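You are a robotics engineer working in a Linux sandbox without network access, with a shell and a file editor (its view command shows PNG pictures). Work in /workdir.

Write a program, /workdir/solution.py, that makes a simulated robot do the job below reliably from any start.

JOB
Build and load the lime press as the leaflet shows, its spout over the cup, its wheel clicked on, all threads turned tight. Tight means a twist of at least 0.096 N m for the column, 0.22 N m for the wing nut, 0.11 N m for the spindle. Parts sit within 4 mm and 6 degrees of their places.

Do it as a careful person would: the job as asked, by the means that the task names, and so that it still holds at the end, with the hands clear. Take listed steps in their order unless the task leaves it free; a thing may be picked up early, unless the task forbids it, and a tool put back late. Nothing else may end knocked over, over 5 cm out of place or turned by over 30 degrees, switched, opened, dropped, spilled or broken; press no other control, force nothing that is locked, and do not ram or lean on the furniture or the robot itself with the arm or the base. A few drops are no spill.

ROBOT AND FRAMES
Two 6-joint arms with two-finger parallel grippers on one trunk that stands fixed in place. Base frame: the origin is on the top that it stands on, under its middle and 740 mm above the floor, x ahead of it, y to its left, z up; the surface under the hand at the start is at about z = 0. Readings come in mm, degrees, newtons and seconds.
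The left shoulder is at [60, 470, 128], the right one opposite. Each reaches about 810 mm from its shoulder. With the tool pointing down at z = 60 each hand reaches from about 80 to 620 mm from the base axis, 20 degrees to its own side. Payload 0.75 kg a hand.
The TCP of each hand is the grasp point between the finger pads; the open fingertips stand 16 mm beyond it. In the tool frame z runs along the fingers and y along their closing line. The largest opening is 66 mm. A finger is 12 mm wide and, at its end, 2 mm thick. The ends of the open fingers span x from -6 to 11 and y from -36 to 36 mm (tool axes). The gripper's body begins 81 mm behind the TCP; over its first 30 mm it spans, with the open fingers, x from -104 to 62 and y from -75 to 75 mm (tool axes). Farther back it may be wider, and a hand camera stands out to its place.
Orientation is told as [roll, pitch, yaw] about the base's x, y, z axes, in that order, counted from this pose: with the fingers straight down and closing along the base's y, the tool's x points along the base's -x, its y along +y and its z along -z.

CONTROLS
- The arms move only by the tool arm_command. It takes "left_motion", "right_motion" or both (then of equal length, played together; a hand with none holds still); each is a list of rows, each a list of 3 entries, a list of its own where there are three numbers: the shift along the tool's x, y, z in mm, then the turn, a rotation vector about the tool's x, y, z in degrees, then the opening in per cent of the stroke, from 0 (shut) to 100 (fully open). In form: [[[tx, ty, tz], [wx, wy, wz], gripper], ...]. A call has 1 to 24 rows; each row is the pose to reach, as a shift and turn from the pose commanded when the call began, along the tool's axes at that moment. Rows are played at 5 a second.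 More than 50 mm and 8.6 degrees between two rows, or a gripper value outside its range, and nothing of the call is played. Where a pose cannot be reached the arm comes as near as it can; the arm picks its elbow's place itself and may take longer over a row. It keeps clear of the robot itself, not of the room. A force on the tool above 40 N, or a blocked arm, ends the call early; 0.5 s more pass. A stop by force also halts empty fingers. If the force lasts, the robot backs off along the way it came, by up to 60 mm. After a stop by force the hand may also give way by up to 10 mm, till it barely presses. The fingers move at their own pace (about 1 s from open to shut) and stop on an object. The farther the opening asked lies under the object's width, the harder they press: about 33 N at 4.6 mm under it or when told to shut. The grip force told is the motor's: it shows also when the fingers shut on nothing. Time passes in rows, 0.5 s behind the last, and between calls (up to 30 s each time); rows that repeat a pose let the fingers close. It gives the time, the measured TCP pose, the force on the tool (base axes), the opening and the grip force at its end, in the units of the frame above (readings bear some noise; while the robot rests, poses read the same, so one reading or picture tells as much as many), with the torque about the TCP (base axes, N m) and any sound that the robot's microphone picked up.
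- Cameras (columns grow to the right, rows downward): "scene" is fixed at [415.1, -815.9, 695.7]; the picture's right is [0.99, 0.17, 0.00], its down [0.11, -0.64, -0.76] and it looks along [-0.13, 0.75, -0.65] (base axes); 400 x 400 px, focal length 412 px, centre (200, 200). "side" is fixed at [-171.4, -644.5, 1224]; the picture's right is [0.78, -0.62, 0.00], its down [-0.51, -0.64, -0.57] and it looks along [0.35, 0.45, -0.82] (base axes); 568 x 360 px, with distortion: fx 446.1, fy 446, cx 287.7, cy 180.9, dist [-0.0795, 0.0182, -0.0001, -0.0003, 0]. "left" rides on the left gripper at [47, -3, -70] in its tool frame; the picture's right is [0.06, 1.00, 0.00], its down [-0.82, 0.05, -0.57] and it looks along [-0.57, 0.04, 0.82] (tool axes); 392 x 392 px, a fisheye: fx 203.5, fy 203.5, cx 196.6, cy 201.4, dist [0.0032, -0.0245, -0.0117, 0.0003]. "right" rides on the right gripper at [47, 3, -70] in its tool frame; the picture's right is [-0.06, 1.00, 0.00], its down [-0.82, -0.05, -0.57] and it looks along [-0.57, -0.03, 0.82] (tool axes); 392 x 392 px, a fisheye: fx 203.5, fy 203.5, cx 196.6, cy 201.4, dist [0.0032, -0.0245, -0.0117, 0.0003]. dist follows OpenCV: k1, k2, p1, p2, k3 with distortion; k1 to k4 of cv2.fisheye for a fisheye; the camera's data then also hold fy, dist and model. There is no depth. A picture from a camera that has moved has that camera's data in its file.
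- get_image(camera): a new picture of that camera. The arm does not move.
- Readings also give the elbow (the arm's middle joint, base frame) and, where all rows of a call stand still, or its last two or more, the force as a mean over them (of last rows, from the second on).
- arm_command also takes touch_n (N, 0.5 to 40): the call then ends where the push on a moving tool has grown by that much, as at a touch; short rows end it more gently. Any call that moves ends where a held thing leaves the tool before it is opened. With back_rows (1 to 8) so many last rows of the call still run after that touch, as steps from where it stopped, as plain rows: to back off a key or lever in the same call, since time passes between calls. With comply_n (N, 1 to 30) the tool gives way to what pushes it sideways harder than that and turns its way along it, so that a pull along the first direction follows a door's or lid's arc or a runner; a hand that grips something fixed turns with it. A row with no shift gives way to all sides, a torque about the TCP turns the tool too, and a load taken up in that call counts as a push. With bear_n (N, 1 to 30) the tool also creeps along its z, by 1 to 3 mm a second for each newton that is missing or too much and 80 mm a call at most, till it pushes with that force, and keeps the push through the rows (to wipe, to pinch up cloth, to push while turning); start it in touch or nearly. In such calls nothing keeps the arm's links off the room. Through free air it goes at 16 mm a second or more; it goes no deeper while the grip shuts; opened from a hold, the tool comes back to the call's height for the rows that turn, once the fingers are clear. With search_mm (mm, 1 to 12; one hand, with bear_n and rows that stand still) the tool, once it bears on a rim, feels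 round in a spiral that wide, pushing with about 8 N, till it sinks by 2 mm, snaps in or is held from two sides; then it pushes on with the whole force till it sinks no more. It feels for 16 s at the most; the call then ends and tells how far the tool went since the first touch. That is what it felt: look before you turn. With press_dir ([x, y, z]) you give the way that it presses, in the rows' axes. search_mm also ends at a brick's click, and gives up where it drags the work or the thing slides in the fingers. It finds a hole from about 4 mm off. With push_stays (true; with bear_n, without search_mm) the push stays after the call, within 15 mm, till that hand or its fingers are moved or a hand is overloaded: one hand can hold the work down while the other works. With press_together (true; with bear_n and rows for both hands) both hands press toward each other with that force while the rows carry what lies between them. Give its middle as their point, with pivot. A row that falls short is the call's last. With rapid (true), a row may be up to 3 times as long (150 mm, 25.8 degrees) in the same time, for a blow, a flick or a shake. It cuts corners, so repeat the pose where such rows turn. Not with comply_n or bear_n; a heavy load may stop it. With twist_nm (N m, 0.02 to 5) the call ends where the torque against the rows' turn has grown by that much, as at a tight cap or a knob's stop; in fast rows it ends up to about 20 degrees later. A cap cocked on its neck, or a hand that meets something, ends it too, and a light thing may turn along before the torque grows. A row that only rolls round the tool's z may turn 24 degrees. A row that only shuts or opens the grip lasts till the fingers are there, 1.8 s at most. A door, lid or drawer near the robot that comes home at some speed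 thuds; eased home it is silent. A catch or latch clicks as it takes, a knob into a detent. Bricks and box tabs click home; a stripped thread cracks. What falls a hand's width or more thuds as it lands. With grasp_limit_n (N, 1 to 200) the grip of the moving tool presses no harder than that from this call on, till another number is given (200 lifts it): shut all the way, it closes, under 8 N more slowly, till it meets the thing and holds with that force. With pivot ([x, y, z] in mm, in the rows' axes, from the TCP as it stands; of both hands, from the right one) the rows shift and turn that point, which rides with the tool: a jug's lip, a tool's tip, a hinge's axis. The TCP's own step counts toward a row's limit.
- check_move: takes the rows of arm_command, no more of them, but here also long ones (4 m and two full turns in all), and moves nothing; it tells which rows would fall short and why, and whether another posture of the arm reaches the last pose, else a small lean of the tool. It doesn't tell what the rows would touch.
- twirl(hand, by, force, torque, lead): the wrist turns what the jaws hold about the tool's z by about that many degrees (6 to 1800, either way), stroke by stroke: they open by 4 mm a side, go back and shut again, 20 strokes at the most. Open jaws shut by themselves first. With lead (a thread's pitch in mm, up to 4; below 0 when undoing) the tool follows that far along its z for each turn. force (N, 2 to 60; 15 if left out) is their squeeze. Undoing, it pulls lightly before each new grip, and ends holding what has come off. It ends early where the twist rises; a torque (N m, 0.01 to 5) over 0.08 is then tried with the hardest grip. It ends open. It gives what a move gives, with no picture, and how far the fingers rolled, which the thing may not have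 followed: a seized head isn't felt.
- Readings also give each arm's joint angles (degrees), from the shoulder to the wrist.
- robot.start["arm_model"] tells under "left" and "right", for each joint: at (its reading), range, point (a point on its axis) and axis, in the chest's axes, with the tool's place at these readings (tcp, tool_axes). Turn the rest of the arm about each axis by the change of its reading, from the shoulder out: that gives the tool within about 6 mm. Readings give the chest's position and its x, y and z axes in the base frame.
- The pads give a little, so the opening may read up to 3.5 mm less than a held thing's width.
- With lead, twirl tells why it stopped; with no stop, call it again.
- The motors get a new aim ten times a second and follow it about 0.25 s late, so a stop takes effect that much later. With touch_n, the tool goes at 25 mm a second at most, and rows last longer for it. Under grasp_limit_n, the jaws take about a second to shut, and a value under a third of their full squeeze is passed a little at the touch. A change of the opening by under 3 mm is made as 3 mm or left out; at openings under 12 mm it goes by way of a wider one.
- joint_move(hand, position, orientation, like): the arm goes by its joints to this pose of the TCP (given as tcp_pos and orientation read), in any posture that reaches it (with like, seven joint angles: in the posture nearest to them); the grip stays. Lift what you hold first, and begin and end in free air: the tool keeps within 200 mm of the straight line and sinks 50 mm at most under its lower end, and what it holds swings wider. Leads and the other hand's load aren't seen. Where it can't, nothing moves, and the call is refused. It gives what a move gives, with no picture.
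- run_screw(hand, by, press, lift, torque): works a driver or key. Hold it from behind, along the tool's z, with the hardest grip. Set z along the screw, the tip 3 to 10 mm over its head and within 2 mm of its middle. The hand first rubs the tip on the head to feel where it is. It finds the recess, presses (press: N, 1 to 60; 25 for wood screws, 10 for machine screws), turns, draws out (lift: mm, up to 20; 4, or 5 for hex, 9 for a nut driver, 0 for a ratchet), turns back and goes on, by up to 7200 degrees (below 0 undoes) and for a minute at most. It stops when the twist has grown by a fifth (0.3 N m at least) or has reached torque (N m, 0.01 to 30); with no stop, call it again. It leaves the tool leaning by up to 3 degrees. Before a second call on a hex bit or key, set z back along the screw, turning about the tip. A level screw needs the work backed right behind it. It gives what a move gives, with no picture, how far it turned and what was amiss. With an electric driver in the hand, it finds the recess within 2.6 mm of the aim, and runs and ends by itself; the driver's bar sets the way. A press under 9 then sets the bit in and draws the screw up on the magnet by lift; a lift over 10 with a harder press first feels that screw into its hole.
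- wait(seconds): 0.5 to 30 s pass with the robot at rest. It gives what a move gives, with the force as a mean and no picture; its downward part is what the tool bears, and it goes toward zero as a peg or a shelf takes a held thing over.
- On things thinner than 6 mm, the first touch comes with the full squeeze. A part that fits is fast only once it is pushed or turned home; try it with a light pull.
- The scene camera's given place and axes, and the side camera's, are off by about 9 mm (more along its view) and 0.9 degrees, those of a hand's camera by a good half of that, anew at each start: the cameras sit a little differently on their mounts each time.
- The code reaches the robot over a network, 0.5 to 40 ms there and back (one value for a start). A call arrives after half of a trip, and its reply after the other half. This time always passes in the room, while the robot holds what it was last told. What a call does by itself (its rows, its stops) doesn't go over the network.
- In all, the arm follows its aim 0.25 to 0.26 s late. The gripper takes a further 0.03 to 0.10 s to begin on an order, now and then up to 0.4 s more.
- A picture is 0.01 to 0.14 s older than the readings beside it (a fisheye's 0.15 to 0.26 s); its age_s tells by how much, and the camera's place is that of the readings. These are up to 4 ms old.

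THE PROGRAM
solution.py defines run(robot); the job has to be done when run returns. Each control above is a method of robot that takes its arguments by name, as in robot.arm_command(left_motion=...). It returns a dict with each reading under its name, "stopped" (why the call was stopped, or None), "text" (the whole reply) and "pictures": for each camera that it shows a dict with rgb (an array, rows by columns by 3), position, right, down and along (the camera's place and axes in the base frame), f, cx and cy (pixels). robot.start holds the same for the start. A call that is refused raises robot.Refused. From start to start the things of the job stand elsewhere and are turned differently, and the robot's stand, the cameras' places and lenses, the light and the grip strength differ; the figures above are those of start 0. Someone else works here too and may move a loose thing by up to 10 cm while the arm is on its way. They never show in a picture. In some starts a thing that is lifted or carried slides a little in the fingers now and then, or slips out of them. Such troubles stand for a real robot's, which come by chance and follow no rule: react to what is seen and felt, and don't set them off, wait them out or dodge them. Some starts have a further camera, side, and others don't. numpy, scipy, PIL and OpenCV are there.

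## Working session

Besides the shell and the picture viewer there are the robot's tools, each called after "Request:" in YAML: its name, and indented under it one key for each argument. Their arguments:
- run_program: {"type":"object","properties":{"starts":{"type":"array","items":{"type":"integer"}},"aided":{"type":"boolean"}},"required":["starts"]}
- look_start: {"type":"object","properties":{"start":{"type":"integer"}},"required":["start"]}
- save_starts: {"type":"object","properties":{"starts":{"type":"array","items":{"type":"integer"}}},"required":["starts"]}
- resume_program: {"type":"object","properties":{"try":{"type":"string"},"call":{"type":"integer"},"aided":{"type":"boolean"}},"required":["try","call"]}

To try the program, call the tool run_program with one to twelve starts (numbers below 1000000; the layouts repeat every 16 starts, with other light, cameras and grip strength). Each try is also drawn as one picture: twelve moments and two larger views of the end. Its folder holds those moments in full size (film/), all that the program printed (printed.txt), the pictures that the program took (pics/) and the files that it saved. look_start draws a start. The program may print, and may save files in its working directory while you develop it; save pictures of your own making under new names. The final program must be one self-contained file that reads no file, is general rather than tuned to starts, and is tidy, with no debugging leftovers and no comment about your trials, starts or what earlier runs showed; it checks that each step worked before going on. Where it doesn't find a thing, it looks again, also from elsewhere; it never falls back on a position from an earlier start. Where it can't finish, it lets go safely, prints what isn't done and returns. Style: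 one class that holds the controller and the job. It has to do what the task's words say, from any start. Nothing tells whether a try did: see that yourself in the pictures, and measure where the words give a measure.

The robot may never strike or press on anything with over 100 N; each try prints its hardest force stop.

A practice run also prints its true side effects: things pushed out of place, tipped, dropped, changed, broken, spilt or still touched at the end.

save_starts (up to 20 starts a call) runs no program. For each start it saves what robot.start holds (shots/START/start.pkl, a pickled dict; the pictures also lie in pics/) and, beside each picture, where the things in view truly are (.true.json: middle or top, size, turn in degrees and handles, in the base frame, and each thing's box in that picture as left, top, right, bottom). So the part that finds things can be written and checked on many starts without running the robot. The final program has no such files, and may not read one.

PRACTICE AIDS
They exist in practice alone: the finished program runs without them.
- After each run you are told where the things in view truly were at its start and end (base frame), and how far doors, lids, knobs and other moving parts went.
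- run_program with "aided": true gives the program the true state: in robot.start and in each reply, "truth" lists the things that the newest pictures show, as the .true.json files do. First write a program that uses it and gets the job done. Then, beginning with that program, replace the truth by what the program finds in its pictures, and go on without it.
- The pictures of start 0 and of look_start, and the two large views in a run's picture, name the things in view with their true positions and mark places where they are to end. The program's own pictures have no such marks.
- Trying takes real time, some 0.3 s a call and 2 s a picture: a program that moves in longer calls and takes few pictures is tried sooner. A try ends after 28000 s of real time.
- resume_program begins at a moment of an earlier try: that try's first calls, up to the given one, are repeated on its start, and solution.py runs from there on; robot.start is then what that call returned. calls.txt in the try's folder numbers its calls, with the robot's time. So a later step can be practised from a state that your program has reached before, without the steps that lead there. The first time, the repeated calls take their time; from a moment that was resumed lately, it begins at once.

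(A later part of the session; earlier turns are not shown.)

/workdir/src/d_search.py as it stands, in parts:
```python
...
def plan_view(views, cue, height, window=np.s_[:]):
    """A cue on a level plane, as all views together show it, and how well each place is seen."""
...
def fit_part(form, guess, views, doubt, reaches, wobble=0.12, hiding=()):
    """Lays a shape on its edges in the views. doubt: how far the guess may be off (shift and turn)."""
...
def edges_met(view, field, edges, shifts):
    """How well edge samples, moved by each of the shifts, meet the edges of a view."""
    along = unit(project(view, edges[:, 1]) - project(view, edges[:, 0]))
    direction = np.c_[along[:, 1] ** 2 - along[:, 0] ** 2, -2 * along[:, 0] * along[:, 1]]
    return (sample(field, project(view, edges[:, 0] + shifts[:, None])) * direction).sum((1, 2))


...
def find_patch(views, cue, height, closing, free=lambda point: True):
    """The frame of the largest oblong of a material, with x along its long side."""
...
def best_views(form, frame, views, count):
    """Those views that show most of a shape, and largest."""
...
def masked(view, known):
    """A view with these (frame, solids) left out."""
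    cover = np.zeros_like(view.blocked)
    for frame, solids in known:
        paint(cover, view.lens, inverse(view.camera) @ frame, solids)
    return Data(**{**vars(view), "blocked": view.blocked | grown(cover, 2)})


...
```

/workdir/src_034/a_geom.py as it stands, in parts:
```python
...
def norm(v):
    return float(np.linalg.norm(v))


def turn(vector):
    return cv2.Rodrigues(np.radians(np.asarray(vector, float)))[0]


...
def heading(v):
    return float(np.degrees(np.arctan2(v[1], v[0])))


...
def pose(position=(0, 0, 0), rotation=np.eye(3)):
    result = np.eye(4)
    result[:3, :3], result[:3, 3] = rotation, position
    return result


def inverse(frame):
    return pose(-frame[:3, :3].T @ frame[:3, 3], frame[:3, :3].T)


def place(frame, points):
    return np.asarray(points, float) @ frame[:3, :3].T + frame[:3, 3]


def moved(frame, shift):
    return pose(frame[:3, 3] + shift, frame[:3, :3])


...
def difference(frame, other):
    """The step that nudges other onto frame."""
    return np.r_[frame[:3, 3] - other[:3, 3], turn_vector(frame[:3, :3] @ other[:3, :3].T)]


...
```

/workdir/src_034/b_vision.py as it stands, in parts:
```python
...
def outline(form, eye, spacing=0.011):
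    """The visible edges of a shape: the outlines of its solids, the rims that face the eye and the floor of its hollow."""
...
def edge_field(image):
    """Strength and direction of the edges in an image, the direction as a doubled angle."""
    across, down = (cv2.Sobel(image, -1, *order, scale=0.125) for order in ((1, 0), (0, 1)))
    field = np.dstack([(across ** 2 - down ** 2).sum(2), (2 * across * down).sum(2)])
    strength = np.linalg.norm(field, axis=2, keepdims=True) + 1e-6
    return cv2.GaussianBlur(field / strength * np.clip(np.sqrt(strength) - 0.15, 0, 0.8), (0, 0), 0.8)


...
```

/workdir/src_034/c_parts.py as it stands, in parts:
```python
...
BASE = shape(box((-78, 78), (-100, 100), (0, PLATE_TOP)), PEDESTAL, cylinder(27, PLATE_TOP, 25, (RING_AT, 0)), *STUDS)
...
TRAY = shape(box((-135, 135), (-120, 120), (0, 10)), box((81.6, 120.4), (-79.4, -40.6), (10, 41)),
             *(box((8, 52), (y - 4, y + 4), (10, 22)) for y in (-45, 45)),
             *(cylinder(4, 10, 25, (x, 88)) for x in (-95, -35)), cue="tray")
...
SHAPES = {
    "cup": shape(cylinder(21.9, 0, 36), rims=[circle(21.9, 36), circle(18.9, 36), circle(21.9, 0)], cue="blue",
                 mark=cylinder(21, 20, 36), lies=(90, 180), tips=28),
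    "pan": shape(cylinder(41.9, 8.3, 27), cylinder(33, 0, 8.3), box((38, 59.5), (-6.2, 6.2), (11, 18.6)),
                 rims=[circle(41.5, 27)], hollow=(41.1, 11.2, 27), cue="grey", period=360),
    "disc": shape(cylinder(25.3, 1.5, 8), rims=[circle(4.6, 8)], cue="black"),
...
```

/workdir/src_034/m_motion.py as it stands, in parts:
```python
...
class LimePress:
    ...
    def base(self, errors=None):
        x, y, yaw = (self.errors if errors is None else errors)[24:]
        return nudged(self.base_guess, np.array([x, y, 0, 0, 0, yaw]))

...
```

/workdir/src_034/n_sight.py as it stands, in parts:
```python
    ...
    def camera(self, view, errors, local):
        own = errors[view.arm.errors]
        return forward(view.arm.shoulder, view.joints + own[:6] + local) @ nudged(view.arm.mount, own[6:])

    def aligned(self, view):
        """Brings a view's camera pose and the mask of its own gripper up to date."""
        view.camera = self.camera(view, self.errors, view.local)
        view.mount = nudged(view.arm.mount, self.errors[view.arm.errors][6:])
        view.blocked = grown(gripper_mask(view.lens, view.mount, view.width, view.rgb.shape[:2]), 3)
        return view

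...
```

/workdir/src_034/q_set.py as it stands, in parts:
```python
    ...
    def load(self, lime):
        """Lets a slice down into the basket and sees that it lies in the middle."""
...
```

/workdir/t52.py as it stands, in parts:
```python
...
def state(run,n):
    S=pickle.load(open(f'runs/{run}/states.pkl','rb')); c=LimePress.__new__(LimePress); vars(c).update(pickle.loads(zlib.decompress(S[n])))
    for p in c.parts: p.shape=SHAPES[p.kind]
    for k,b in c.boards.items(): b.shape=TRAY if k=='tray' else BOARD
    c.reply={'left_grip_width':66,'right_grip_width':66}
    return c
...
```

```bash
cd /workdir && cat off.py | head -30; cat > t66.py <<'E'
from t52 import *
def search_board(form, frame, views, hiding):
    steps, yaws = np.arange(-48, 49, 3.0), np.arange(-21, 22, 1.5)
    shifts = np.array(list(itertools.product(steps, steps, [0])))
    scores = np.zeros((len(yaws), len(shifts)))
    for view in views:
        view=masked(view,hiding)
        field = cv2.GaussianBlur(edge_field(view.image),(0,0),1.5) * (view.blocked == 0)[..., None]
        for yaw, score in zip(yaws, scores):
            guess = frame @ pose(rotation=turn(Z * yaw))
            score += edges_met(view, field, place(guess, outline(form,place(inverse(guess), view.camera[:3, 3]),0.03)), shifts)
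    yaw, shift = np.unravel_index(scores.argmax(), scores.shape)
    return moved(frame @ pose(rotation=turn(Z * yaws[yaw])), shifts[shift])
for run in sys.argv[1:]:
    L=load(run); S=pickle.load(open(f'runs/{run}/states.pkl','rb')); c=state(run,min(S)); f=f0=c.boards['tray'].frame; V=L.views
    for i,(a,b) in enumerate(zip(V,V[1:])):
        if a.tag==b.tag=='look_at' and V[i+2 if i+2<len(V) else i].tag!='look_at' and norm((f-a.camera)[:2,3])<260:
            hiding=[(fr,SHAPES[k].solids) for k,fr in b.parts if fr is not None]+[(c.base(),BASE.solids)]
            r=fit_part(TRAY,f,[a,b],(3,3,.02,.01,.01,1),(10,6,3,2),hiding=hiding); s=''
            if r.support<0.65:
                t=time.time(); g=search_board(TRAY,f,[a,b],hiding); q=fit_part(TRAY,g,[a,b],(3,3,.02,.01,.01,1),(6,3,2),hiding=hiding); s='-> %.2f %d %s %.1fs'%(q.support,q.count,difference(q.frame,f0)[[0,1,5]].round(),time.time()-t)
            else: q=r
            if s or norm(difference(r.frame,f))>4: print(run,a.n,'%.2f %d'%(r.support,r.count),difference(r.frame,f0)[[0,1,5]].round(),s,flush=True)
            r=max(r,q,key=evidence)
            if r.support>0.5 and r.count>150: f=r.frame
E
python3 t66.py 034_start37 034_start45
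```

```text
from dev import *
for f in sorted(glob.glob('/workdir/src/[m-w]_*.py'))[:1]: exec(compile(''.join(open(g).read() for g in sorted(glob.glob('/workdir/src/[m-w]_*.py'))),'cls','exec'))
KIND={'slice':'lime'}
def kind_of(t): k=t['name'].split()[-1]; return KIND.get(k,k)
def ctl(L,n=14):
    c=LimePress.__new__(LimePress); c.arms={v.arm.name:v.arm for v in L.views}; c.errors=L.errors; c.doubt=L.doubt; c.base_guess=L.base_guess; c.boards={}; c.parts=[]
    for h in HANDS:
        V=[v for v in L.views if v.arm.name==h]; w=white_of(V[:4]); [setattr(v.arm,"white",w) for v in V]
    return c
034_start37 767 0.12 595 [-5.  7. -1.] -> 0.57 644 [-8. 16.  4.] 1.0s
034_start37 1025 0.54 690 [-6. 17.  4.] -> 0.53 691 [-6. 17.  4.] 1.5s
034_start37 1038 0.57 755 [-8. 18.  4.] -> 0.57 755 [-8. 18.  4.] 1.5s
034_start37 1065 0.63 633 [-10.  17.   5.] -> 0.63 633 [-10.  17.   5.] 1.4s
034_start37 1096 0.62 681 [-10.  17.   5.] -> 0.62 681 [-10.  17.   5.] 1.5s
034_start37 1148 0.31 738 [-9. 19.  7.] -> 0.60 723 [-10.  26.   7.] 1.5s
034_start37 1176 0.57 669 [-13.  26.   6.] -> 0.58 655 [-13.  26.   6.] 1.5s
034_start37 1203 0.58 658 [-16.  25.   6.] -> 0.58 651 [-16.  25.   6.] 1.5s
034_start37 1230 0.59 683 [-20.  24.   6.] -> 0.60 672 [-20.  24.   6.] 1.5s
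034_start37 1258 0.58 664 [-22.  25.   6.] -> 0.58 655 [-22.  25.   6.] 1.6s
034_start37 1289 0.62 637 [-23.  25.   6.] -> 0.62 637 [-23.  25.   6.] 1.5s
034_start37 1320 0.63 791 [-25.  27.   6.] -> 0.63 783 [-25.  27.   6.] 1.6s
034_start45 67 0.24 361 [-1.  1. -0.] -> 0.31 358 [-42.   1.  -0.] 1.1s
034_start45 516 0.22 465 [-0. -4. -1.] -> 0.34 485 [-0. 20. -0.] 0.9s
034_start45 546 0.23 469 [-0. -3. -0.] -> 0.33 487 [-0. 18. -0.] 0.8s
034_start45 589 0.17 526 [-1. -7. -2.] -> 0.29 548 [-5. 24.  2.] 1.0s
034_start45 797 0.15 369 [-5. -2. -0.] -> 0.15 478 [-18.  38.  -7.] 1.4s
034_start45 847 0.14 338 [-0.  1.  0.] -> 0.58 395 [-34.  23.   2.] 1.1s
034_start45 899 0.38 412 [-34.  22.   2.] -> 0.24 508 [-35.  62.   2.] 1.1s
034_start45 951 0.27 733 [-34.  22.   1.] -> 0.37 706 [-6. 54.  2.] 1.0s
034_start45 1012 0.44 507 [-35.  22.   1.] -> 0.17 601 [-9. 72. -4.] 1.4s
034_start45 1062 0.65 305 [-34.  23.   2.] -> 0.64 305 [-34.  23.   2.] 0.9s
034_start45 1178 0.27 713 [-34.  24.   2.] -> 0.21 754 [-3. 60. -1.] 1.5s
```

```bash
cd /workdir && awk '/== mark .* plunger$/{f=1} /== mark .* crossbar$/{f=0} f' runs/034_start37/printed.txt | grep -v "stroke\|poke\|free" | cut -c1-130 | head -60; echo ======; head -24 runs/034_start45/printed.txt | cut -c1-130
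```

```text
== mark 487 t=622 wall=877 plunger
  measure column [ 473.8 -150.6   92.6] [-0.0, 0.0, 1.0] support 0.57 colour 0.71
  plan column right lean 30 w 19.2 cost 11
  last look 0.54 0.56 [-0.5  0.3  0.7 -0.2  0.1  0.3] [ 0.   0.3 -0.1 -0.1  0.1  0.1]
  grasp [-0.2  0.1  0.6  0.1 -0.1  0.1] w 17.9 f 32.1 [-2.5, -2.0, 0.3]
DROP column 1 503
the column has slipped out of the fingers.
== mark 512 t=655 wall=915 dropped column
  measure column [ 422.9 -143.    27.5] [0.96, 0.21, -0.17] support 0.23 colour 0.00
  measure column [ 360.7 -160.3   22.6] [-0.97, -0.24, -0.07] support 0.36 colour 0.76
  measure column [ 358.3 -155.3   30.3] [-0.93, -0.32, -0.16] support 0.42 colour 0.52
FOUND column (array([ 358.3, -155.3,   30.3]), 99) [([357.0, -157.0, 36.0], -84.0, 105), ([471.0, -210.0, 94.0], -90.0, 0)]
  measure column [ 357.2 -154.    32.5] [-0.92, -0.33, -0.21] support 0.46 colour 0.51
  plan column right lean -56 w 19.2 cost 56
  last look 0.37 0.31 [ 0.8  0.   0.9  0.4 -0.5 -0.7] [ 0.2 -0.3  0.2 -0.   0.1 -0.3]
  grasp [ 0.6  0.3  0.9  0.  -0.2  0.2] w 17.9 f 32.3 [0.8, 2.8, -0.1]
  hold 0.42 66 [17.   0.6 24.  -0.3 17.6 -0.2]
  hold 0.58 97 [32.3  0.1 17.9 -0.2 15.4 -0. ]
the column lies badly in the fingers.
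  [569 730s] right hand out of reach, approached as far as the arm can: row 9 (row 9: joint 6 at its end (1 is at the shoulder); s
  [570 731s] right hand out of reach, approached as far as the arm can: row 2 (row 2: joint 6 at its end (1 is at the shoulder); s
  [571 732s] right hand out of reach, approached as far as the arm can: row 2 (row 2: joint 6 at its end (1 is at the shoulder); s
  put [ 0.7  3.4 35.1  0.3 -1.6 -0. ] [-9.1, -15.2, 34.4] 17.7
  [572 734s] right hand out of reach, approached as far as the arm can: row 1 (row 1: joint 6 at its end (1 is at the shoulder); s
  [573 735s] right hand out of reach, approached as far as the arm can: row 1 (row 1: joint 6 at its end (1 is at the shoulder); s
  measure column [ 362.4 -154.7   19.9] [-0.82, -0.57, 0.0] support 0.52 colour 0.54
  measure column [ 361.7 -155.1   22.4] [-0.82, -0.57, -0.02] support 0.43 colour 0.41
  plan column right lean 75 w 19.2 cost 83
  last look 0.39 0.36 [-1.9  1.9  3.3  0.2 -0.7  0.3] [-0.1  0.1  0.3  0.  -0.  -0.1]
  grasp [ 0.2  0.1 -0.3  0.1  0.1 -0.1] w 17.9 f 32.0 [-1.5, -1.8, 0.9]
  hold 0.88 188 [-1.1  0.3  8.1 -0.1 -0.6  0. ]
  hold 0.86 189 [ 0.1  0.8 -0.4 -0.1  0.2  0.4]
  wind column left lean 0.1 start -90 friction 0.04
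  [717 926s] stopped in row 16 (left hand): the torque grew by the amount asked
  tight [0.18, 0.21, 0.21, 0.15, 0.1] w 17.9 ([22.0, 70.0, 102.0], 115.0, 0)
TRUE column ([22.0, 70.0, 102.0], 115.0, 0)
== mark 733 t=943 wall=1413 column
  measure column [ 473.1 -210.4   93.8] [-0.0, 0.0, 1.0] support 0.58 colour 0.73
  plan column right lean 0 w 19.2 cost 2
  last look 0.52 0.43 [ 0.3 -0.  -0.2 -0.2 -0.2  0.1] [ 0.   0.1 -0.3 -0.   0.  -0. ]
  grasp [ 0.1  0.6 -0.2  0.1 -0.4 -0.1] w 17.7 f 31.8 [0.3, -0.2, 4.1]
DROP column 0 749
the column has slipped out of the fingers.
== mark 758 t=977 wall=1453 dropped column
  measure column [ 461.  -178.6   94.3] [-0.03, 0.11, 0.99] support 0.47 colour 0.81
FOUND column (array([ 461. , -178.6,   94.3]), 7) [([378.0, 90.0, 102.0], 115.0, 0), ([459.0, -178.0, 94.0], -91.0, 6)]
  measure column [ 460.8 -178.7   94.2] [-0.03, 0.11, 0.99] support 0.49 colour 0.81
  plan column right lean 0 w 19.2 cost 2
  last look 0.50 0.35 [ 0.3  0.6 -0.   0.1 -0.1  0.2] [ 0.2  0.8 -0.6  0.1  0.  -0. ]
  grasp [ 0.2  0.7 -0.6  0.2 -0.2 -0. ] w 17.9 f 31.8 [3.8, 2.9, -0.1]
  hold 0.68 169 [ 0.1  0.4 -0.  -0.2  0.3 -0. ]
  hold 0.67 171 [ 0.8 -0.3 -0.1  0.2  0.4  0. ]
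  wind column right lean 0.0 start -90 friction 0.03
  [868 1132s] stopped in row 16 (right hand): the torque grew by the amount asked
  tight [0.21, 0.21, 0.25, 0.11, 0.13] w 17.9 ([22.0, -70.0, 102.0], -77.0, 0)
TRUE column ([22.0, -70.0, 102.0], -76.0, 0)
== mark 884 t=1149 wall=1737 column
  measure crossbar [ 409.1 -239.    20.4] [0.0, 0.0, 1.0] support 0.40 colour 0.83
  measure crossbar [ 408.6 -226.3   19.5] [0.0, -0.0, 1.0] support 0.41 colour 0.88
  measure crossbar [ 400.9 -166.3   28. ] [0.29, 0.02, 0.96] support 0.40 colour 0.84
======
== mark 64 t=95 wall=187 
CHOSEN ['column', 'column', 'nut']
  measure spindle [429.6 -88.9  11.9] [0.98, 0.13, 0.16] support 0.38 colour 0.41
  plan spindle right lean 75 w 28 cost 38
  last look 0.41 0.47 [ 0.5 -0.9  0.7  0.1  0.5  0.9] [ 0.8 -0.3  0.1 -0.   0.   0.5]
  [113 116s] stopped in row 5 (right hand): the force on the tool changed by as much as was asked; the commanded pose now lies on 
  grasp [-0.2  0.8  1.7  0.1 -0.   0.4] w 27.0 f 25.4 [-3.1, -4.1, 1.3]
  put [ 0.8 -0.3 -0.   0.  -0.3  0. ] [1.1, -0.4, 3.1] 27.0
  measure cup [168.4 320.1  18.8] [-0.0, -0.0, 1.0] support 0.79 colour 0.84
  plan cup left lean 0 w 43.8 cost 1
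  last look 0.79 0.80 [ 0.2 -0.4  0.3 -0.  -0.3 -0. ] [-0.1 -0.4  0.4  0.   0.1  0. ]
  grasp [-0.2 -0.7 -0.8 -0.1 -0.1  0. ] w 43.3 f 7.9 [0.0, -0.4, 3.4]
  hold 0.83 274 [-1.2 -0.1 -1.1  0.5 -0.4  0. ]
  poke [0. 0. 0.] at [ 0.5 -0.9  9.2] reached -6.3 [-0.5, 0.6, 6.1]
  inspect cup 0.84 0.84 [ 0.7 -0.3] [ 0.7  1.1 -1.1  0.2  0. ]
TRUE cup ([-45.0, 0.0, 36.0], -95.0, 0)
== mark 160 t=181 wall=365 cup
  measure pan [475.1 291.   23. ] [-0.02, 0.01, 1.0] support 0.56 colour 0.70
  plan pan left lean 0 w 1.6 cost 1
  last look 0.57 0.64 [-0.1 -0.3  0.3 -0.4 -0.   0. ] [-0.2 -0.4  0.1 -0.3 -0.2  0.1]
  grasp [-0.8 -0.  -1.6  0.1  0.2 -0.3] w 2.1 f 26.0 [4.3, -1.4, -0.3]
  hold 0.64 350 [ 2.6  0.4 -1.3  0.9  0.5  3.9]
  poke [0. 0. 0.] at [ 0.7 -0.7 11.9] reached -7.7 [2.8, -2.9, 0.4]
  inspect pan 0.56 0.57 [0.2 1. ] [ 1.   1.  -1.   0.7  1.1]
```

```bash
cd /workdir && python3 show.py 034_start45 | tr '|' '\n' | awk '{n=substr($NF,2)+0; if(n<130||(n>500&&n<620)) printf "%s|",$0}'; grep -n "mark" runs/034_start45/printed.txt | tr '\n' ' '; awk '/== mark .* plunger$/{f=1} f' runs/034_start45/printed.txt | grep -v "stroke\|poke\|free" | cut -c1-130 | head -50
```

```text
20 r look_at  n67 | 21 r look_at  n70 | 22 r grasp  n111 | 23 l look_at  n127 | 101 r look_at  n510 | 102 r look_at  n513 | 103 r look_at  n516 | 104 r look_at  n519 | 105 r grasp  n522 | 108 r look_at  n540 | 109 r look_at  n543 | 110 r look_at  n546 | 111 r look_at  n549 | 112 r grasp  n552 | 113 r sight_site column n560 | 116 r look_at  n577 | 117 r look_at  n580 | 118 r look_at  n583 | 119 r look_at  n586 | 120 r look_at  n589 | 121 r look_at  n592 | 122 r grasp  n595 | 123 r sight_site column n607 |1:== mark 64 t=95 wall=187  17:== mark 160 t=181 wall=365 cup 26:== mark 197 t=230 wall=428 pan 36:== mark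 234 t=276 wall=487 disc 45:== mark 264 t=314 wall=534 basket 69:== mark 381 t=456 wall=735 lime 77:== mark 417 t=499 wall=785 lime 86:== mark 450 t=541 wall=839 plunger 145:== mark 537 t=713 wall=1117 dropped column 181:== mark 717 t=961 wall=1503 column 616:== mark 1196 t=2110 wall=2992 dropped nut == mark 450 t=541 wall=839 plunger
  measure column [ 498.4 -359.8   96.1] [-0.0, -0.0, 1.0] support 0.08 colour 0.00
  measure column [ 498.4 -359.8   96.1] [-0.0, -0.0, 1.0] support 0.08 colour 0.00
  measure column [ 385.4 -343.1  100.7] [0.0, 0.0, 1.0] support 0.23 colour 0.76
  measure column [ 454.1 -317.5   33.4] [0.97, -0.1, -0.24] support 0.12 colour 0.00
  measure column [ 446.9 -223.4   27.2] [0.07, 1.0, -0.04] support 0.21 colour 0.00
  measure column [ 447.  -223.2   27.2] [0.07, 1.0, -0.04] support 0.21 colour 0.00
  [470 583s] right hand out of reach, approached as far as the arm can: row 9 (row 9: the arm would meet the robot's body; short b
  measure column [ 150.8 -466.1    7. ] [0.04, 1.0, -0.08] support 0.12 colour 0.00
  measure column [ 351.4 -370.3   54.4] [0.99, -0.06, 0.1] support 0.26 colour 0.00
  measure column [  40.5 -584.9   15.9] [-0.99, -0.04, -0.16] support 0.16 colour 0.00
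  measure column [ 143.4 -518.    13. ] [-0.32, -0.94, 0.08] support 0.06 colour 0.00
  measure column [ 265.6 -244.8   10.5] [-0.24, 0.97, 0.05] support 0.13 colour 0.00
  measure column [ 265.7 -244.    10.2] [-0.26, 0.96, 0.06] support 0.14 colour 0.00
  measure column [405.7 -91.    9.3] [-1.0, -0.01, 0.01] support 0.26 colour 0.00
  measure column [405.8 -90.8   8.7] [-1.0, 0.0, -0.01] support 0.26 colour 0.00
  measure column [ 436.6 -194.6   18.5] [-0.0, 1.0, -0.0] support 0.25 colour 0.00
  measure column [ 509.3 -134.7   92. ] [-0.0, 0.0, 1.0] support 0.67 colour 0.71
  plan column right lean 30 w 19.2 cost 9
  last look 0.67 0.70 [-0.4  0.5  0.3  0.1  0.1  0.6] [-0.1  0.2 -0.1 -0.1  0.2  0.1]
  grasp [ 0.7  0.6  1.8  0.1 -0.3  0.1] w 18.0 f 26.2 [-3.2, -1.6, -0.1]
DROP column 0 528
the column has slipped out of the fingers.
== mark 537 t=713 wall=1117 dropped column
  measure column [ 509.9 -134.6   91.5] [0.0, 0.0, 1.0] support 0.75 colour 0.76
FOUND column (array([ 509.9, -134.6,   91.5]), 0) [([512.0, -132.0, 94.0], -96.0, 0), ([512.0, -192.0, 94.0], -90.0, 0)]
  measure column [ 509.2 -134.5   91.6] [0.0, 0.0, 1.0] support 0.70 colour 0.73
  plan column right lean 30 w 19.2 cost 9
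  last look 0.67 0.68 [-0.3 -0.2  0.8 -0.1  0.1 -0.3] [-0.3 -0.1  0.4 -0.1  0.1  0. ]
  grasp [ 0.   0.2  0.2  0.1 -0.1 -0.1] w 18.0 f 25.5 [-3.9, -3.0, 0.2]
  hold 0.68 225 [-14.4  -2.5   8.3   1.   -7.6  -0.5]
the column lies badly in the fingers.
  put [ 5.5 -0.1 11.8  0.7 -1.3 -0.1] [-0.8, -2.5, 16.6] 18.0
  measure column [ 524.8 -137.4  106.7] [-0.0, 0.0, 1.0] support 0.26 colour 0.74
  measure column [ 504.2 -187.6   92.7] [0.0, 0.0, 1.0] support 0.59 colour 0.60
  measure column [ 504.6 -187.5   91.7] [-0.0, -0.0, 1.0] support 0.73 colour 0.62
  measure column [ 504.6 -187.6   91.5] [-0.0, 0.0, 1.0] support 0.70 colour 0.63
  plan column right lean 30 w 19.2 cost 11
  last look 0.65 0.61 [-0.7  0.6  0.7  0.2  0.2  0.2] [-0.4 -0.2  0.1 -0.1  0.2  0. ]
  grasp [ 0.2  0.3  0.5 -0.1 -0.2  0. ] w 18.0 f 25.8 [0.6, 0.1, 0.7]
  hold 0.74 229 [-0.3  0.5  1.8 -0.3 -0.3  0.2]
  hold 0.72 230 [ 2.   0.1 -1.1 -0.1  1.2  0. ]
  wind column left lean 0.4 start -90 friction 0.04
  [701 944s] stopped in row 16 (left hand): the torque grew by the amount asked
  tight [0.21, 0.2, 0.22, 0.14, 0.17] w 18.0 ([23.0, 70.0, 102.0], -88.0, 0)
TRUE column ([23.0, 70.0, 102.0], -88.0, 0)
== mark 717 t=961 wall=1503 column
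  measure column [ 436.5 -343.4   97.8] [-0.0, -0.0, 1.0] support 0.19 colour 0.00
  measure column [ 497.5 -345.3   92.1] [0.0, 0.0, 1.0] support 0.16 colour 0.13
  measure column [ 436.5 -343.4   97.8] [-0.0, -0.0, 1.0] support 0.19 colour 0.00
```

```bash
cd /workdir; cat > t67.py <<'E'
from t52 import *
ims=[]
for d in sorted(glob.glob('runs/03[34]_start*')):
    run=d[5:]; L=load(run); S=pickle.load(open(f'runs/{run}/states.pkl','rb')); c=state(run,min(S)); V=L.views[:14]
    for v in V: v.arm=c.arms[v.arm.name]
    V=[c.aligned(v) for v in V]; c.started=False; parts,c.parts=c.parts,[]
    patch=find_patch(V,'tray',10,11,c.is_free)
    guesses = [patch @ pose(rotation=turn(Z * yaw)) for yaw in (0, 90, 180, 270)]
    fits = [fit_part(TRAY, guess, best_views(TRAY, guess, V, 4), (10, 10, 0.3, 0.1, 0.1, 4),(12, 8, 4, 2.5), 0.25) for guess in guesses]
    f=c.boards['tray'].frame; bar=[p for p in parts if p.kind=='crossbar'][0].frame
    print(run,patch[:2,3].round(),round(heading(patch[:3,0])),[round(r.support,2) for r in fits],f[:2,3].round(),round(heading(f[:3,0])),'bar',place(inverse(f),bar[:3,3]).round(),flush=True)
    if run in sys.argv[1:]: ims.append((plan_view(V,'tray',10)[0][::-1,::-1]*255).astype(np.uint8))
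if ims: cv2.imwrite('v/s.png',np.vstack(ims))
E
python3 t67.py 034_start45 034_start37
```

```text
033_start16 [ 326. -282.] 0 [0.71, 0.14, 0.56, 0.11] [ 326. -282.] 1 bar [34.  1. 15.]
033_start17 [ 370. -282.] 180 [0.48, 0.33, 0.63, 0.37] [ 371. -281.] 0 bar [33. -1. 16.]
033_start18 [ 314. -291.] 176 [0.46, 0.1, 0.56, 0.13] [ 313. -290.] -4 bar [30.  1. 18.]
033_start20 [ 366. -184.] 178 [0.53, 0.3, 0.69, 0.27] [ 365. -184.] -4 bar [33.  2. 15.]
033_start21 [ 372. -236.] 180 [0.43, 0.12, 0.58, 0.4] [ 373. -236.] 0 bar [37.  2. 12.]
033_start23 [ 369. -362.] 5 [0.78, 0.34, 0.6, 0.44] [ 371. -363.] 4 bar [31.  0. 19.]
033_start24 [ 379. -248.] 176 [0.49, 0.34, 0.61, 0.3] [ 379. -248.] -4 bar [34. -2. 17.]
033_start25 [ 310. -304.] 180 [0.54, 0.52, 0.69, 0.27] [ 312. -305.] 0 bar [30.  1. 19.]
033_start27 [ 371. -255.] 1 [0.61, 0.1, 0.44, 0.28] [ 372. -256.] 1 bar [35. -0. 19.]
033_start28 [ 322. -288.] 180 [0.48, 0.13, 0.6, 0.28] [ 323. -286.] 0 bar [29.  1. 19.]
033_start30 [ 370. -343.] 3 [0.73, 0.38, 0.53, 0.49] [ 372. -343.] 4 bar [33. -1. 14.]
033_start31 [ 370. -242.] 180 [0.53, 0.17, 0.74, 0.38] [ 371. -242.] -1 bar [35.  0. 18.]
034_start32 [ 326. -284.] 0 [0.63, 0.12, 0.52, 0.47] [ 327. -282.] 1 bar [32. -0. 17.]
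034_start33 [ 370. -284.] 180 [0.45, 0.34, 0.56, 0.36] [ 372. -282.] 0 bar [31. -0. 18.]
034_start34 [ 313. -291.] 176 [0.53, 0.14, 0.64, 0.14] [ 313. -291.] -4 bar [30.  2. 18.]
034_start35 [ 368. -234.] 180 [0.5, 0.12, 0.63, 0.32] [ 367. -234.] 0 bar [37.  2. 11.]
034_start36 [ 364. -184.] 177 [0.48, 0.32, 0.49, 0.32] [ 365. -183.] -4 bar [33.  2. 14.]
034_start37 [ 372. -236.] 180 [0.5, 0.24, 0.61, 0.42] [ 373. -236.] 0 bar [37.  2.  7.]
034_start38 [ 368. -236.] 0 [0.59, 0.27, 0.46, 0.29] [ 368. -237.] 0 bar [36.  0. 16.]
034_start39 [ 371. -361.] 5 [0.75, 0.2, 0.57, 0.42] [ 371. -363.] 4 bar [31.  0. 19.]
034_start42 [ 366. -338.] 180 [0.5, 0.47, 0.68, 0.32] [ 369. -339.] -1 bar [32. -0. 19.]
034_start45 [ 418. -262.] 180 [0.08, 0.2, 0.09, 0.18] [ 424. -254.] -90 bar [-16. -23.  19.]
034_start46 [ 370. -343.] 3 [0.75, 0.38, 0.57, 0.52] [ 372. -343.] 4 bar [31.  0. 16.]
034_start47 [ 370. -242.] 0 [0.7, 0.35, 0.52, 0.18] [ 372. -242.] -1 bar [36. -0. 17.]
```

View /workdir/v/s.png

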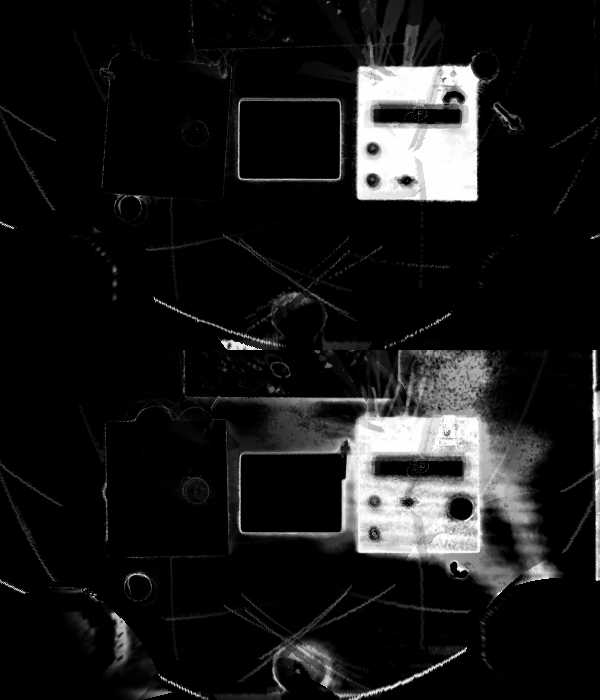

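```bash
cd /workdir && awk '/== mark .* cup$/{f=1} /FAILED/{if(f)print; f=0} f' runs/034_start42/printed.txt | grep -v "stroke\|free\|last look\|  grasp" | awk '/poke/{n++; if(n>3) next} !/poke/{n=0} {print}' | cut -c1-140 | head -70
```

```text
== mark 102 t=140 wall=244 cup
  measure pan [520.4 223.3  21.3] [0.27, 0.0, 0.96] support 0.65 colour 0.88
  plan pan left lean 20 w 1.6 cost 8
  hold 0.59 292 [ 0.6  1.4  2.9 -3.  -3.1 -3.8]
  poke [0. 0. 0.] at [-1.1  0.4  5. ] reached -5.9 [4.0, -6.9, -1.4]
  inspect pan 0.70 0.71 [0.6 0.5] [ 0.8  0.3 -0.3  0.5  7.7]
the pan does not sit in its place.
  measure pan [378.8 -83.8  66.6] [0.0, -0.01, 1.0] support 0.59 colour 0.57
  inspect pan 0.61 0.61 [-0.6  0.2] [ 0.6  1.9 -1.9  0.6  8.9]
  measure pan [378.8 -83.6  65.6] [-0.0, -0.01, 1.0] support 0.67 colour 0.43
  board 0.85 [-0.8 -4.7 -0. ]
  plan pan right lean 0 w 1.6 cost 1
  hold 0.55 281 [ 1.4  0.2  1.   0.5 -0.8 -2.9]
  poke [0. 0. 0.] at [-0.6  0.1 10. ] reached -6.2 [-0.8, -0.1, -0.8]
  inspect pan 0.55 0.56 [ 0.9 -0.4] [ 1.   0.7 -0.7  0.8  1.1]
TRUE pan ([15.0, 0.0, 66.0], -89.0, 0)
== mark 191 t=251 wall=379 pan
  measure disc [325.  294.5  14. ] [-0.0, 0.36, 0.93] support 0.85 colour 0.93
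  board 0.81 [-1.2 -5.2 -0.5]
  plan disc left lean -30 w 50.6 cost 28
  hold 0.76 139 [ 0.6  0.1 -1.3 -0.1  0.9 -0. ]
  poke [0. 0. 0.] at [ 0.1  0.1 10.3] reached -1.5 [1.0, 1.9, 8.5]
  poke [ 0.1  0.  -1.5] at [ 0.1 -0.1 10.1] reached -0.3 [-1.1, 3.7, 10.7]
  poke [ 1.2  0.7 -1.5] at [ 0.2  0.1 10.1] reached -0.5 [-0.2, 4.1, 8.0]
the disc does not go into its place.
  hold 0.84 140 [-0.3 -0.2  0.3 -0.1 -0.1 -0. ]
  poke [0. 0. 0.] at [-0.5 -0.1 11.8] reached -3.0 [-0.4, 0.4, 8.7]
  poke [-4.5  0.1  0. ] at [3.7 2.  5.8] reached -2.7 [2.9, -1.6, 3.9]
  poke [-0.1 -0.  -2.7] at [ 2.6  0.2 11.4] reached 1.6 [-1.2, 2.9, 11.3]
the disc does not go into its place.
  put [-0.9 -0.2  0.9  0.1  0.3  0.1] [1.4, -0.7, 5.0] 49.2
  measure disc [324.3 299.4  12.7] [-0.0, 0.32, 0.95] support 0.87 colour 0.92
  plan disc left lean 20 w 50.6 cost 28
  hold 0.75 125 [-0.3  0.1 -0.2  0.1 -1.  -0. ]
  poke [0. 0. 0.] at [-0.3  1.1  7.8] reached -6.4 [5.2, -7.5, 1.6]
  inspect disc 0.69 0.71 [-1.6  1. ] [ 2.9  1.4 -1.4  0.3  0. ]
TRUE disc ([21.0, 1.0, 67.0], -121.0, 0)
== mark 421 t=541 wall=846 disc
  measure basket [477.4  83.8  41. ] [0.04, -0.05, 1.0] support 0.53 colour 0.87
  board 0.95 [0.5 6.  0.3]
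  plan basket left lean 30 w 58.4 cost 8
  hold 0.76 257 [-0.2 -0.4 -1.3  0.7 -0.3 -0.4]
  poke [0. 0. 0.] at [ 0.1  0.3 11.3] reached -5.3 [0.5, -0.2, 1.0]
  inspect basket 0.64 0.64 [-0.2 -0.7] [ 2.2  0.3 -0.3  1.5  0. ]
TRUE basket ([22.0, 0.0, 94.0], -15.0, 0)
== mark 455 t=583 wall=894 basket
  measure lime [170.2 311.6   7.1] [-0.0, -0.0, 1.0] support 0.69 colour 0.81
  plan lime left lean -30 w 45.2 cost 16
  hold 0.73 194 [-0.8  0.1 -1.8  0.1 -0.   0.1]
  inspect lime 0.59 0.60 [ 2.1 -2.8] [ 3.5  0.3 -0.3  0.   0. ]
  plan basket left lean 30 w 58.4 cost 8
  hold 0.77 255 [ 1.1  0.5 -1.6 -0.3  0.1  0.1]
  centre [-3.   3.5 -0. ] [-3.1  3.1 12.6]
  poke [0. 0. 0.] at [-1.1 -0.2  9.6] reached -6.0 [-0.5, 0.3, 0.1]
  inspect basket 0.58 0.63 [1. 0.] [ 2.7  0.6 -0.6  1.3  0. ]
  inspect lime 0.20 0.55 [-3.9 -6.8] [  8.4 -11.   11.    8.6   0. ]
the lime does not sit in its place.
  measure lime [381.4 -76.7  65.7] [0.0, 0.0, 1.0] support 0.28 colour 0.40
the lime is not to be found.
the lime is not to be found.
FAILED the lime cannot be fitted
```

```bash
cd /workdir && for f in runs/03[34]_start*/printed.txt; do grep -B3 "TRUE pan" $f | awk '/inspect pan/{a=$NF} /TRUE pan/{printf "%s/%s ",a,$(NF-1)}'; done; echo; python3 show.py 034_start42 | tr '|' '\n' | awk '{n=substr($NF,2)+0; if(n>455&&n<560) printf "%s|",$0}'; sed -n '/mark 1[0-9][0-9] .* pan/,/disc$/p' runs/034_start32/printed.txt | grep -c poke
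```

```text
3.7]/-90.0, 1.5]/-90.0, 1.4]/-90.0, 1.2]/-90.0, 0.5]/-90.0, 0.4]/-90.0, 0.8]/-90.0, 2.4]/-90.0, ]/-90.0, 0.4]/-90.0, 2.4]/-90.0, 0.2]/-90.0, ]/-85.0, 0.6]/-91.0, 0.3]/-91.0, 0.3]/-91.0, 2.5]/-91.0, 0.4]/-91.0, ]/-93.0, 0.4]/-90.0, 1.1]/-89.0, 1.1]/-91.0, 0.2]/-90.0, 0.3]/-90.0, 
 62 l look_at  n458 | 63 l look_at  n461 | 64 l grasp  n467 | 65 l sight_site lime n475 | 66 l two_views  n487 | 67 l look_at  n490 | 68 l two_views  n492 | 69 l look_at  n495 | 70 l grasp  n498 | 71 l sight_site basket n507 | 72 l two_views  n523 | 73 l look_at  n526 | 74 l two_views  n528 | 75 l look_at  n531 | 78 r look_at  n544 | 79 r look_at  n547 | 80 r look_at  n550 | 81 r look_at  n553 |4
```

```bash
cd /workdir && grep -A12 "mark .* cup" runs/034_start32/printed.txt | grep -v "last look\|grasp" | cut -c1-140 | head -3;  grep -B14 "TRUE pan" runs/034_start32/printed.txt | grep -v "last look\|grasp" | cut -c1-140; python3 show.py 034_start42 66 67 74 75 78 79 kinds=lime,pan half=80 k=3 cols=3
```

```text
== mark 98 t=138 wall=225 dropped cup
  measure cup [196.8 383.2  18.4] [0.0, -0.0, 1.0] support 0.64 colour 0.86
FOUND cup (array([196.8, 383.2,  18.4]), 0) [([195.0, 381.0, 18.0], -133.0, 0)]
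  hold 0.54 266 [ 1.9  0.   2.7  0.5 -1.3  2. ]
  poke [0. 0. 0.] at [-1.1 -0.2 11.3] reached -6.8 [-0.6, 1.8, 0.8]
  inspect pan 0.53 0.52 [ 0.1 -0.9] [ 0.9  1.3 -1.3  0.3  6.5]
the pan does not sit in its place.
  measure pan [334.8 -26.5  67.6] [-0.01, -0.0, 1.0] support 0.60 colour 0.53
  inspect pan 0.56 0.57 [0.  0.1] [ 0.1  0.6 -0.6  0.5  6.8]
  measure pan [334.4 -26.4  67.8] [-0.0, 0.0, 1.0] support 0.59 colour 0.56
  plan pan right lean 0 w 1.6 cost 1
  hold 0.57 257 [ 1.   0.1  2.1  0.3 -2.2  1.4]
  poke [0. 0. 0.] at [-0.8  1.1 13.3] reached -7.8 [-1.0, -0.7, 0.6]
  inspect pan 0.59 0.57 [-0.   0.2] [ 0.2  1.3 -1.3  0.3  6. ]
TRUE pan ([15.0, 0.0, 66.0], -85.0, 0)
```

View /workdir/v/s.png

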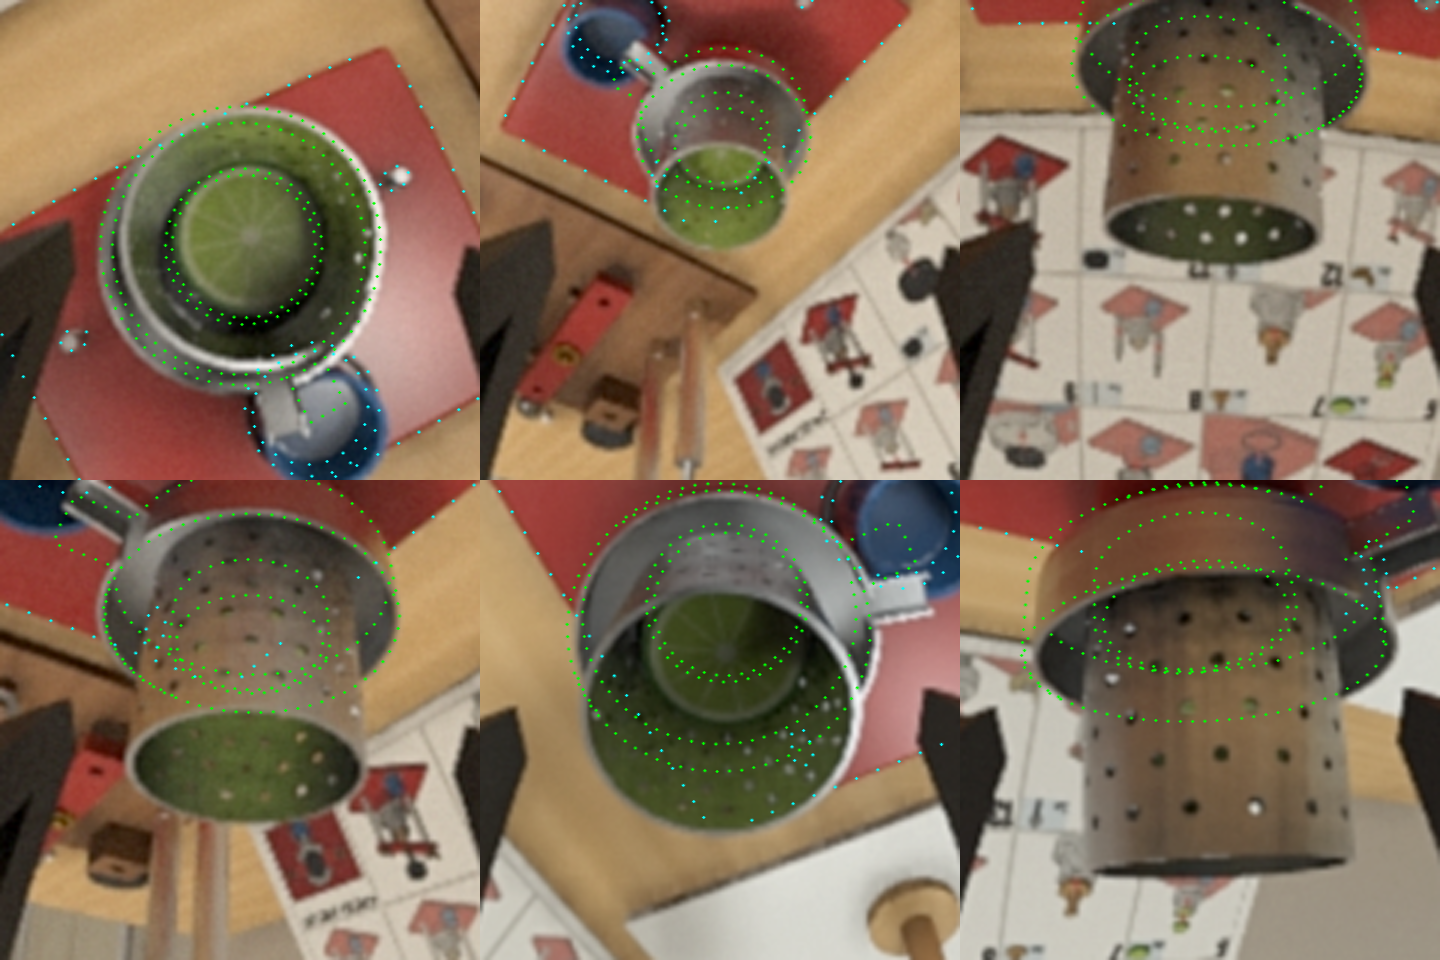

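```bash
cd /workdir; f=runs/034_start38/printed.txt; grep -n "board\|DROP\|slipped\|in the way\|nudge" $f | cut -c1-100 | head -30; grep -n -B7 -m1 "no hand" $f | cut -c1-140; echo ===39; f=runs/034_start39/printed.txt; grep -n "DROP\|slipped\|in the way\|nudge\|FOUND" $f | cut -c1-170 | head -20; awk '/== mark .* nut$/{n++} n>=2' $f | grep -v "free\|stroke" | cut -c1-130 | head -24
```

```text
21:DROP pan 0 179
22:the pan has slipped out of the fingers.
48:DROP basket 1 289
49:the basket has slipped out of the fingers.
80:  board 0.85 [ -0.5 -10.8   0.2]
84:DROP lime 1 405
85:the lime has slipped out of the fingers.
106:  board 0.96 [-0.9 11.5 -0.3]
119:DROP column 2 547
120:the column has slipped out of the fingers.
147:DROP column 0 704
148:the column has slipped out of the fingers.
180:DROP crossbar 1 864
181:the crossbar has slipped out of the fingers.
237:DROP wheel 1 1083
238:the wheel has slipped out of the fingers
212-  poke [0. 0. 0.] at [ 0.3  0.6 20.2] reached -8.4 [3.8, 5.4, 1.1]
213-  inspect washer 0.62 0.72 [ 0.7 -0.9] [ 1.1  2.6 -2.6  0.   0. ]
214-TRUE washer ([23.0, -70.0, 170.0], -113.0, 0)
215-== mark 995 t=1280 wall=1804 washer
216-  measure nut [ 434.9 -338.3   13.2] [-0.73, -0.68, 0.02] support 0.22 colour 0.10
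217-  measure nut [ 448.1 -317.    17.1] [0.99, -0.13, -0.04] support 0.63 colour 0.96
218-  measure nut [ 448.7 -317.4   17.2] [0.99, -0.12, 0.03] support 0.68 colour 0.97
219:no hand can take the nut to its place.
===39
39:DROP basket 0 211
40:the basket has slipped out of the fingers.
51:FOUND basket (array([445.8, 157.8,  41.9]), 1) [([448.0, 158.0, 41.0], 131.0, 0)]
114:DROP plunger 0 509
115:the plunger has slipped out of the fingers.
118:FOUND plunger (array([360.8, 116.6,  39.6]), 0) [([364.0, 116.0, 38.0], -88.0, 0)]
133:DROP column 1 576
134:the column has slipped out of the fingers.
148:FOUND column (array([ 349.6, -309.8,   36.1]), 104) [([350.0, -312.0, 35.0], -67.0, 105), ([468.0, -330.0, 94.0], -86.0, 0)]
175:DROP column 1 741
176:the column has slipped out of the fingers.
184:FOUND column (array([ 449. , -271. ,   94.3]), 0) [([377.0, -9.0, 102.0], 7.0, 0), ([450.0, -272.0, 94.0], -75.0, 0)]
210:DROP crossbar 0 884
211:the crossbar has slipped out of the fingers.
214:FOUND crossbar (array([ 385.8, -306.5,   32.5]), 0) [([386.0, -308.0, 31.0], -73.0, 0)]
744:DROP wheel 0 1925
745:the wheel has slipped out of the fingers
748:FOUND wheel (array([ 344.4, -407.5,   21.5]), 0) []
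== mark 1447 t=1969 wall=3022 nut
  measure spindle [ 506.1 -375.4   15.2] [-0.26, 0.96, -0.06] support 0.01 colour 0.01
  measure spindle [ 517.5 -278.    15.2] [0.84, 0.54, -0.06] support 0.01 colour 0.24
  measure spindle [ 539.8 -263.3   12. ] [0.09, -0.98, 0.16] support 0.13 colour 0.46
  measure spindle [ 339.7 -381.    45.6] [0.16, 0.22, 0.96] support 0.21 colour 0.41
  measure spindle [ 320.  -404.5   50. ] [-0.08, -0.19, 0.98] support 0.20 colour 0.14
  measure spindle [ 339.4 -381.4   45.6] [0.19, 0.23, 0.95] support 0.21 colour 0.40
  measure spindle [ 337.6 -383.    45.6] [-0.12, 0.08, 0.99] support 0.24 colour 0.52
  measure spindle [ 339.6 -383.2   46.7] [-0.21, 0.09, 0.97] support 0.25 colour 0.54
  measure spindle [ 337.8 -383.    45.6] [-0.13, 0.08, 0.99] support 0.23 colour 0.52
  measure spindle [ 245.5 -494.8   56. ] [0.04, -0.25, 0.97] support 0.07 colour 0.00
  measure spindle [ 317.  -438.2   39.5] [-0.09, -0.73, 0.68] support 0.22 colour 0.12
  measure spindle [ 351.7 -410.2   29.1] [-0.78, -0.44, 0.44] support 0.22 colour 0.75
  measure spindle [ 322.6 -418.3   46.6] [0.05, -0.27, 0.96] support 0.16 colour 0.15
  measure spindle [ 166.3 -451.1   21.9] [-0.16, -0.92, 0.35] support 0.13 colour 0.34
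  measure spindle [ 196.6 -408.6   35.1] [-0.26, 0.0, -0.97] support 0.18 colour 0.05
  measure spindle [ 319.5 -436.2   62.4] [0.06, -0.22, 0.98] support 0.21 colour 0.20
  measure spindle [ 325.8 -422.4   45.7] [0.1, -0.24, 0.97] support 0.18 colour 0.28
  measure spindle [ 199.5 -415.8   35.6] [-0.02, 0.01, -1.0] support 0.15 colour 0.00
  measure spindle [245.9 539.8   7. ] [0.93, 0.34, 0.16] support 0.09 colour 0.66
  measure spindle [428.  502.3   8.3] [0.4, 0.91, 0.15] support 0.12 colour 0.04
  measure spindle [447.5 533.3   9.8] [0.9, -0.42, 0.15] support 0.11 colour 0.45
  measure spindle [244.4 541.6   8.2] [0.93, 0.33, 0.18] support 0.09 colour 0.72
  measure spindle [388.8 531.3  20.7] [0.87, -0.38, 0.31] support 0.12 colour 0.52
```

```bash
cd /workdir && python3 show.py 034_start39 | tr '|' '\n' | awk '{n=substr($NF,2)+0; if(n>1447&&n<1475) printf "%s|",$0}'; echo; python3 show.py 034_start38 | tr '|' '\n' | awk '{n=substr($NF,2)+0; if(n>995&&n<1012) printf "%s|",$0}'; python3 - <<'E'
import pickle,numpy as np
for r,k in (('034_start39','spindle'),('034_start38','nut')):
    L=pickle.load(open(f'/workdir/runs/{r}/log.pkl','rb')); last=None
    for i,v in enumerate(L.views):
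        T=[(t['centre'],t['yaw'],t['tilt']) for t in v.truth or [] if k in t['name']]
        for t in T:
            if not last or all(np.linalg.norm(np.subtract(t[0],o))>5 for o in last): print(r,i,v.n,v.tag,t); last=(last or [])+[t[0]]
    print([ (kk,f[:3,3].round()) for kk,f in L.views[21].parts if kk==k and f is not None])
E
```

```text
 213 r look_at  n1450 | 214 r look_at  n1453 | 215 r look_at  n1456 | 216 r look_at  n1459 | 217 r look_at  n1462 | 218 r look_at  n1465 | 219 r look_at  n1468 | 220 r look_at  n1471 | 221 r look_at  n1474 |
 165 r look_at  n998 | 166 r look_at  n1001 | 167 r look_at  n1004 | 168 r look_at  n1007 |034_start39 0 3 survey ([519.0, -377.0, 19.0], -21.0, 69)
034_start39 134 747 view_base ([547.0, -298.0, 12.0], 180.0, 81)
[('spindle', array([ 554., -390.,    5.]))]
034_start38 0 3 survey ([448.0, -353.0, 18.0], 77.0, 90)
034_start38 0 3 survey ([276.0, -215.0, 20.0], -90.0, 0)
034_start38 121 710 view_base ([452.0, -317.0, 18.0], 83.0, 90)
034_start38 121 710 view_base ([265.0, -200.0, 20.0], -83.0, 0)
[('nut', array([ 436., -354.,   16.])), ('nut', array([ 274., -216.,   12.]))]
```

```bash
cd /workdir && python3 show.py 034_start39 215 216 219 220 kinds=spindle half=150 k=1 cols=4 mark=1447 && cp v/s.png v/s1.png && python3 show.py 034_start38 165 166 167 168 kinds=nut half=75 k=2 cols=4 mark=995 && python3 -c "
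import cv2,numpy as np; cv2.imwrite('v/s.png',np.vstack([cv2.imread('v/s1.png'),cv2.imread('v/s.png')]))"; sed -n '119,175p' runs/034_start38/printed.txt | grep -v "free\|stroke\|poke\|last look" | cut -c1-130 | head -24
```

```text
DROP column 2 547
the column has slipped out of the fingers.
== mark 556 t=677 wall=918 dropped column
  measure column [ 469.3 -151.    91.9] [0.0, 0.0, 1.0] support 0.55 colour 0.75
FOUND column (array([ 469.3, -151. ,   91.9]), 0) [([471.0, -150.0, 94.0], -92.0, 0), ([471.0, -210.0, 94.0], -90.0, 0)]
  measure column [ 468.8 -151.3   92.8] [-0.0, 0.0, 1.0] support 0.63 colour 0.79
  plan column right lean 30 w 19.2 cost 10
  grasp [-0.6 -0.4 -0.6 -0.2  0.3 -0. ] w 18.0 f 32.6 [1.4, 0.7, 2.6]
  hold 0.61 237 [-2.4 -0.3  1.4  0.  -0.5 -0.1]
  wind column left lean 0.4 start -90 friction 0.03
  [670 843s] stopped in row 16 (left hand): the torque grew by the amount asked
  tight [0.15, 0.25, 0.22, 0.17, 0.11] w 18.0 ([23.0, 70.0, 102.0], -65.0, 0)
TRUE column ([23.0, 70.0, 102.0], -65.0, 0)
== mark 686 t=861 wall=1202 column
  measure column [ 468.  -211.2   93. ] [-0.0, 0.0, 1.0] support 0.50 colour 0.75
  plan column right lean 0 w 19.2 cost 1
  grasp [ 0.1 -0.5 -0.6  0.   0.1  0.2] w 18.0 f 33.0 [-2.0, -1.9, -0.3]
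DROP column 0 704
the column has slipped out of the fingers.
== mark 713 t=897 wall=1257 dropped column
  measure column [ 456.2 -173.9   92.1] [-0.0, 0.0, 1.0] support 0.49 colour 0.82
FOUND column (array([ 456.2, -173.9,   92.1]), 0) [([378.0, 90.0, 102.0], -65.0, 0), ([459.0, -173.0, 94.0], -83.0, 0)]
  measure column [ 456.1 -173.9   93.1] [-0.0, 0.0, 1.0] support 0.52 colour 0.80
  plan column right lean 0 w 19.2 cost 0
```

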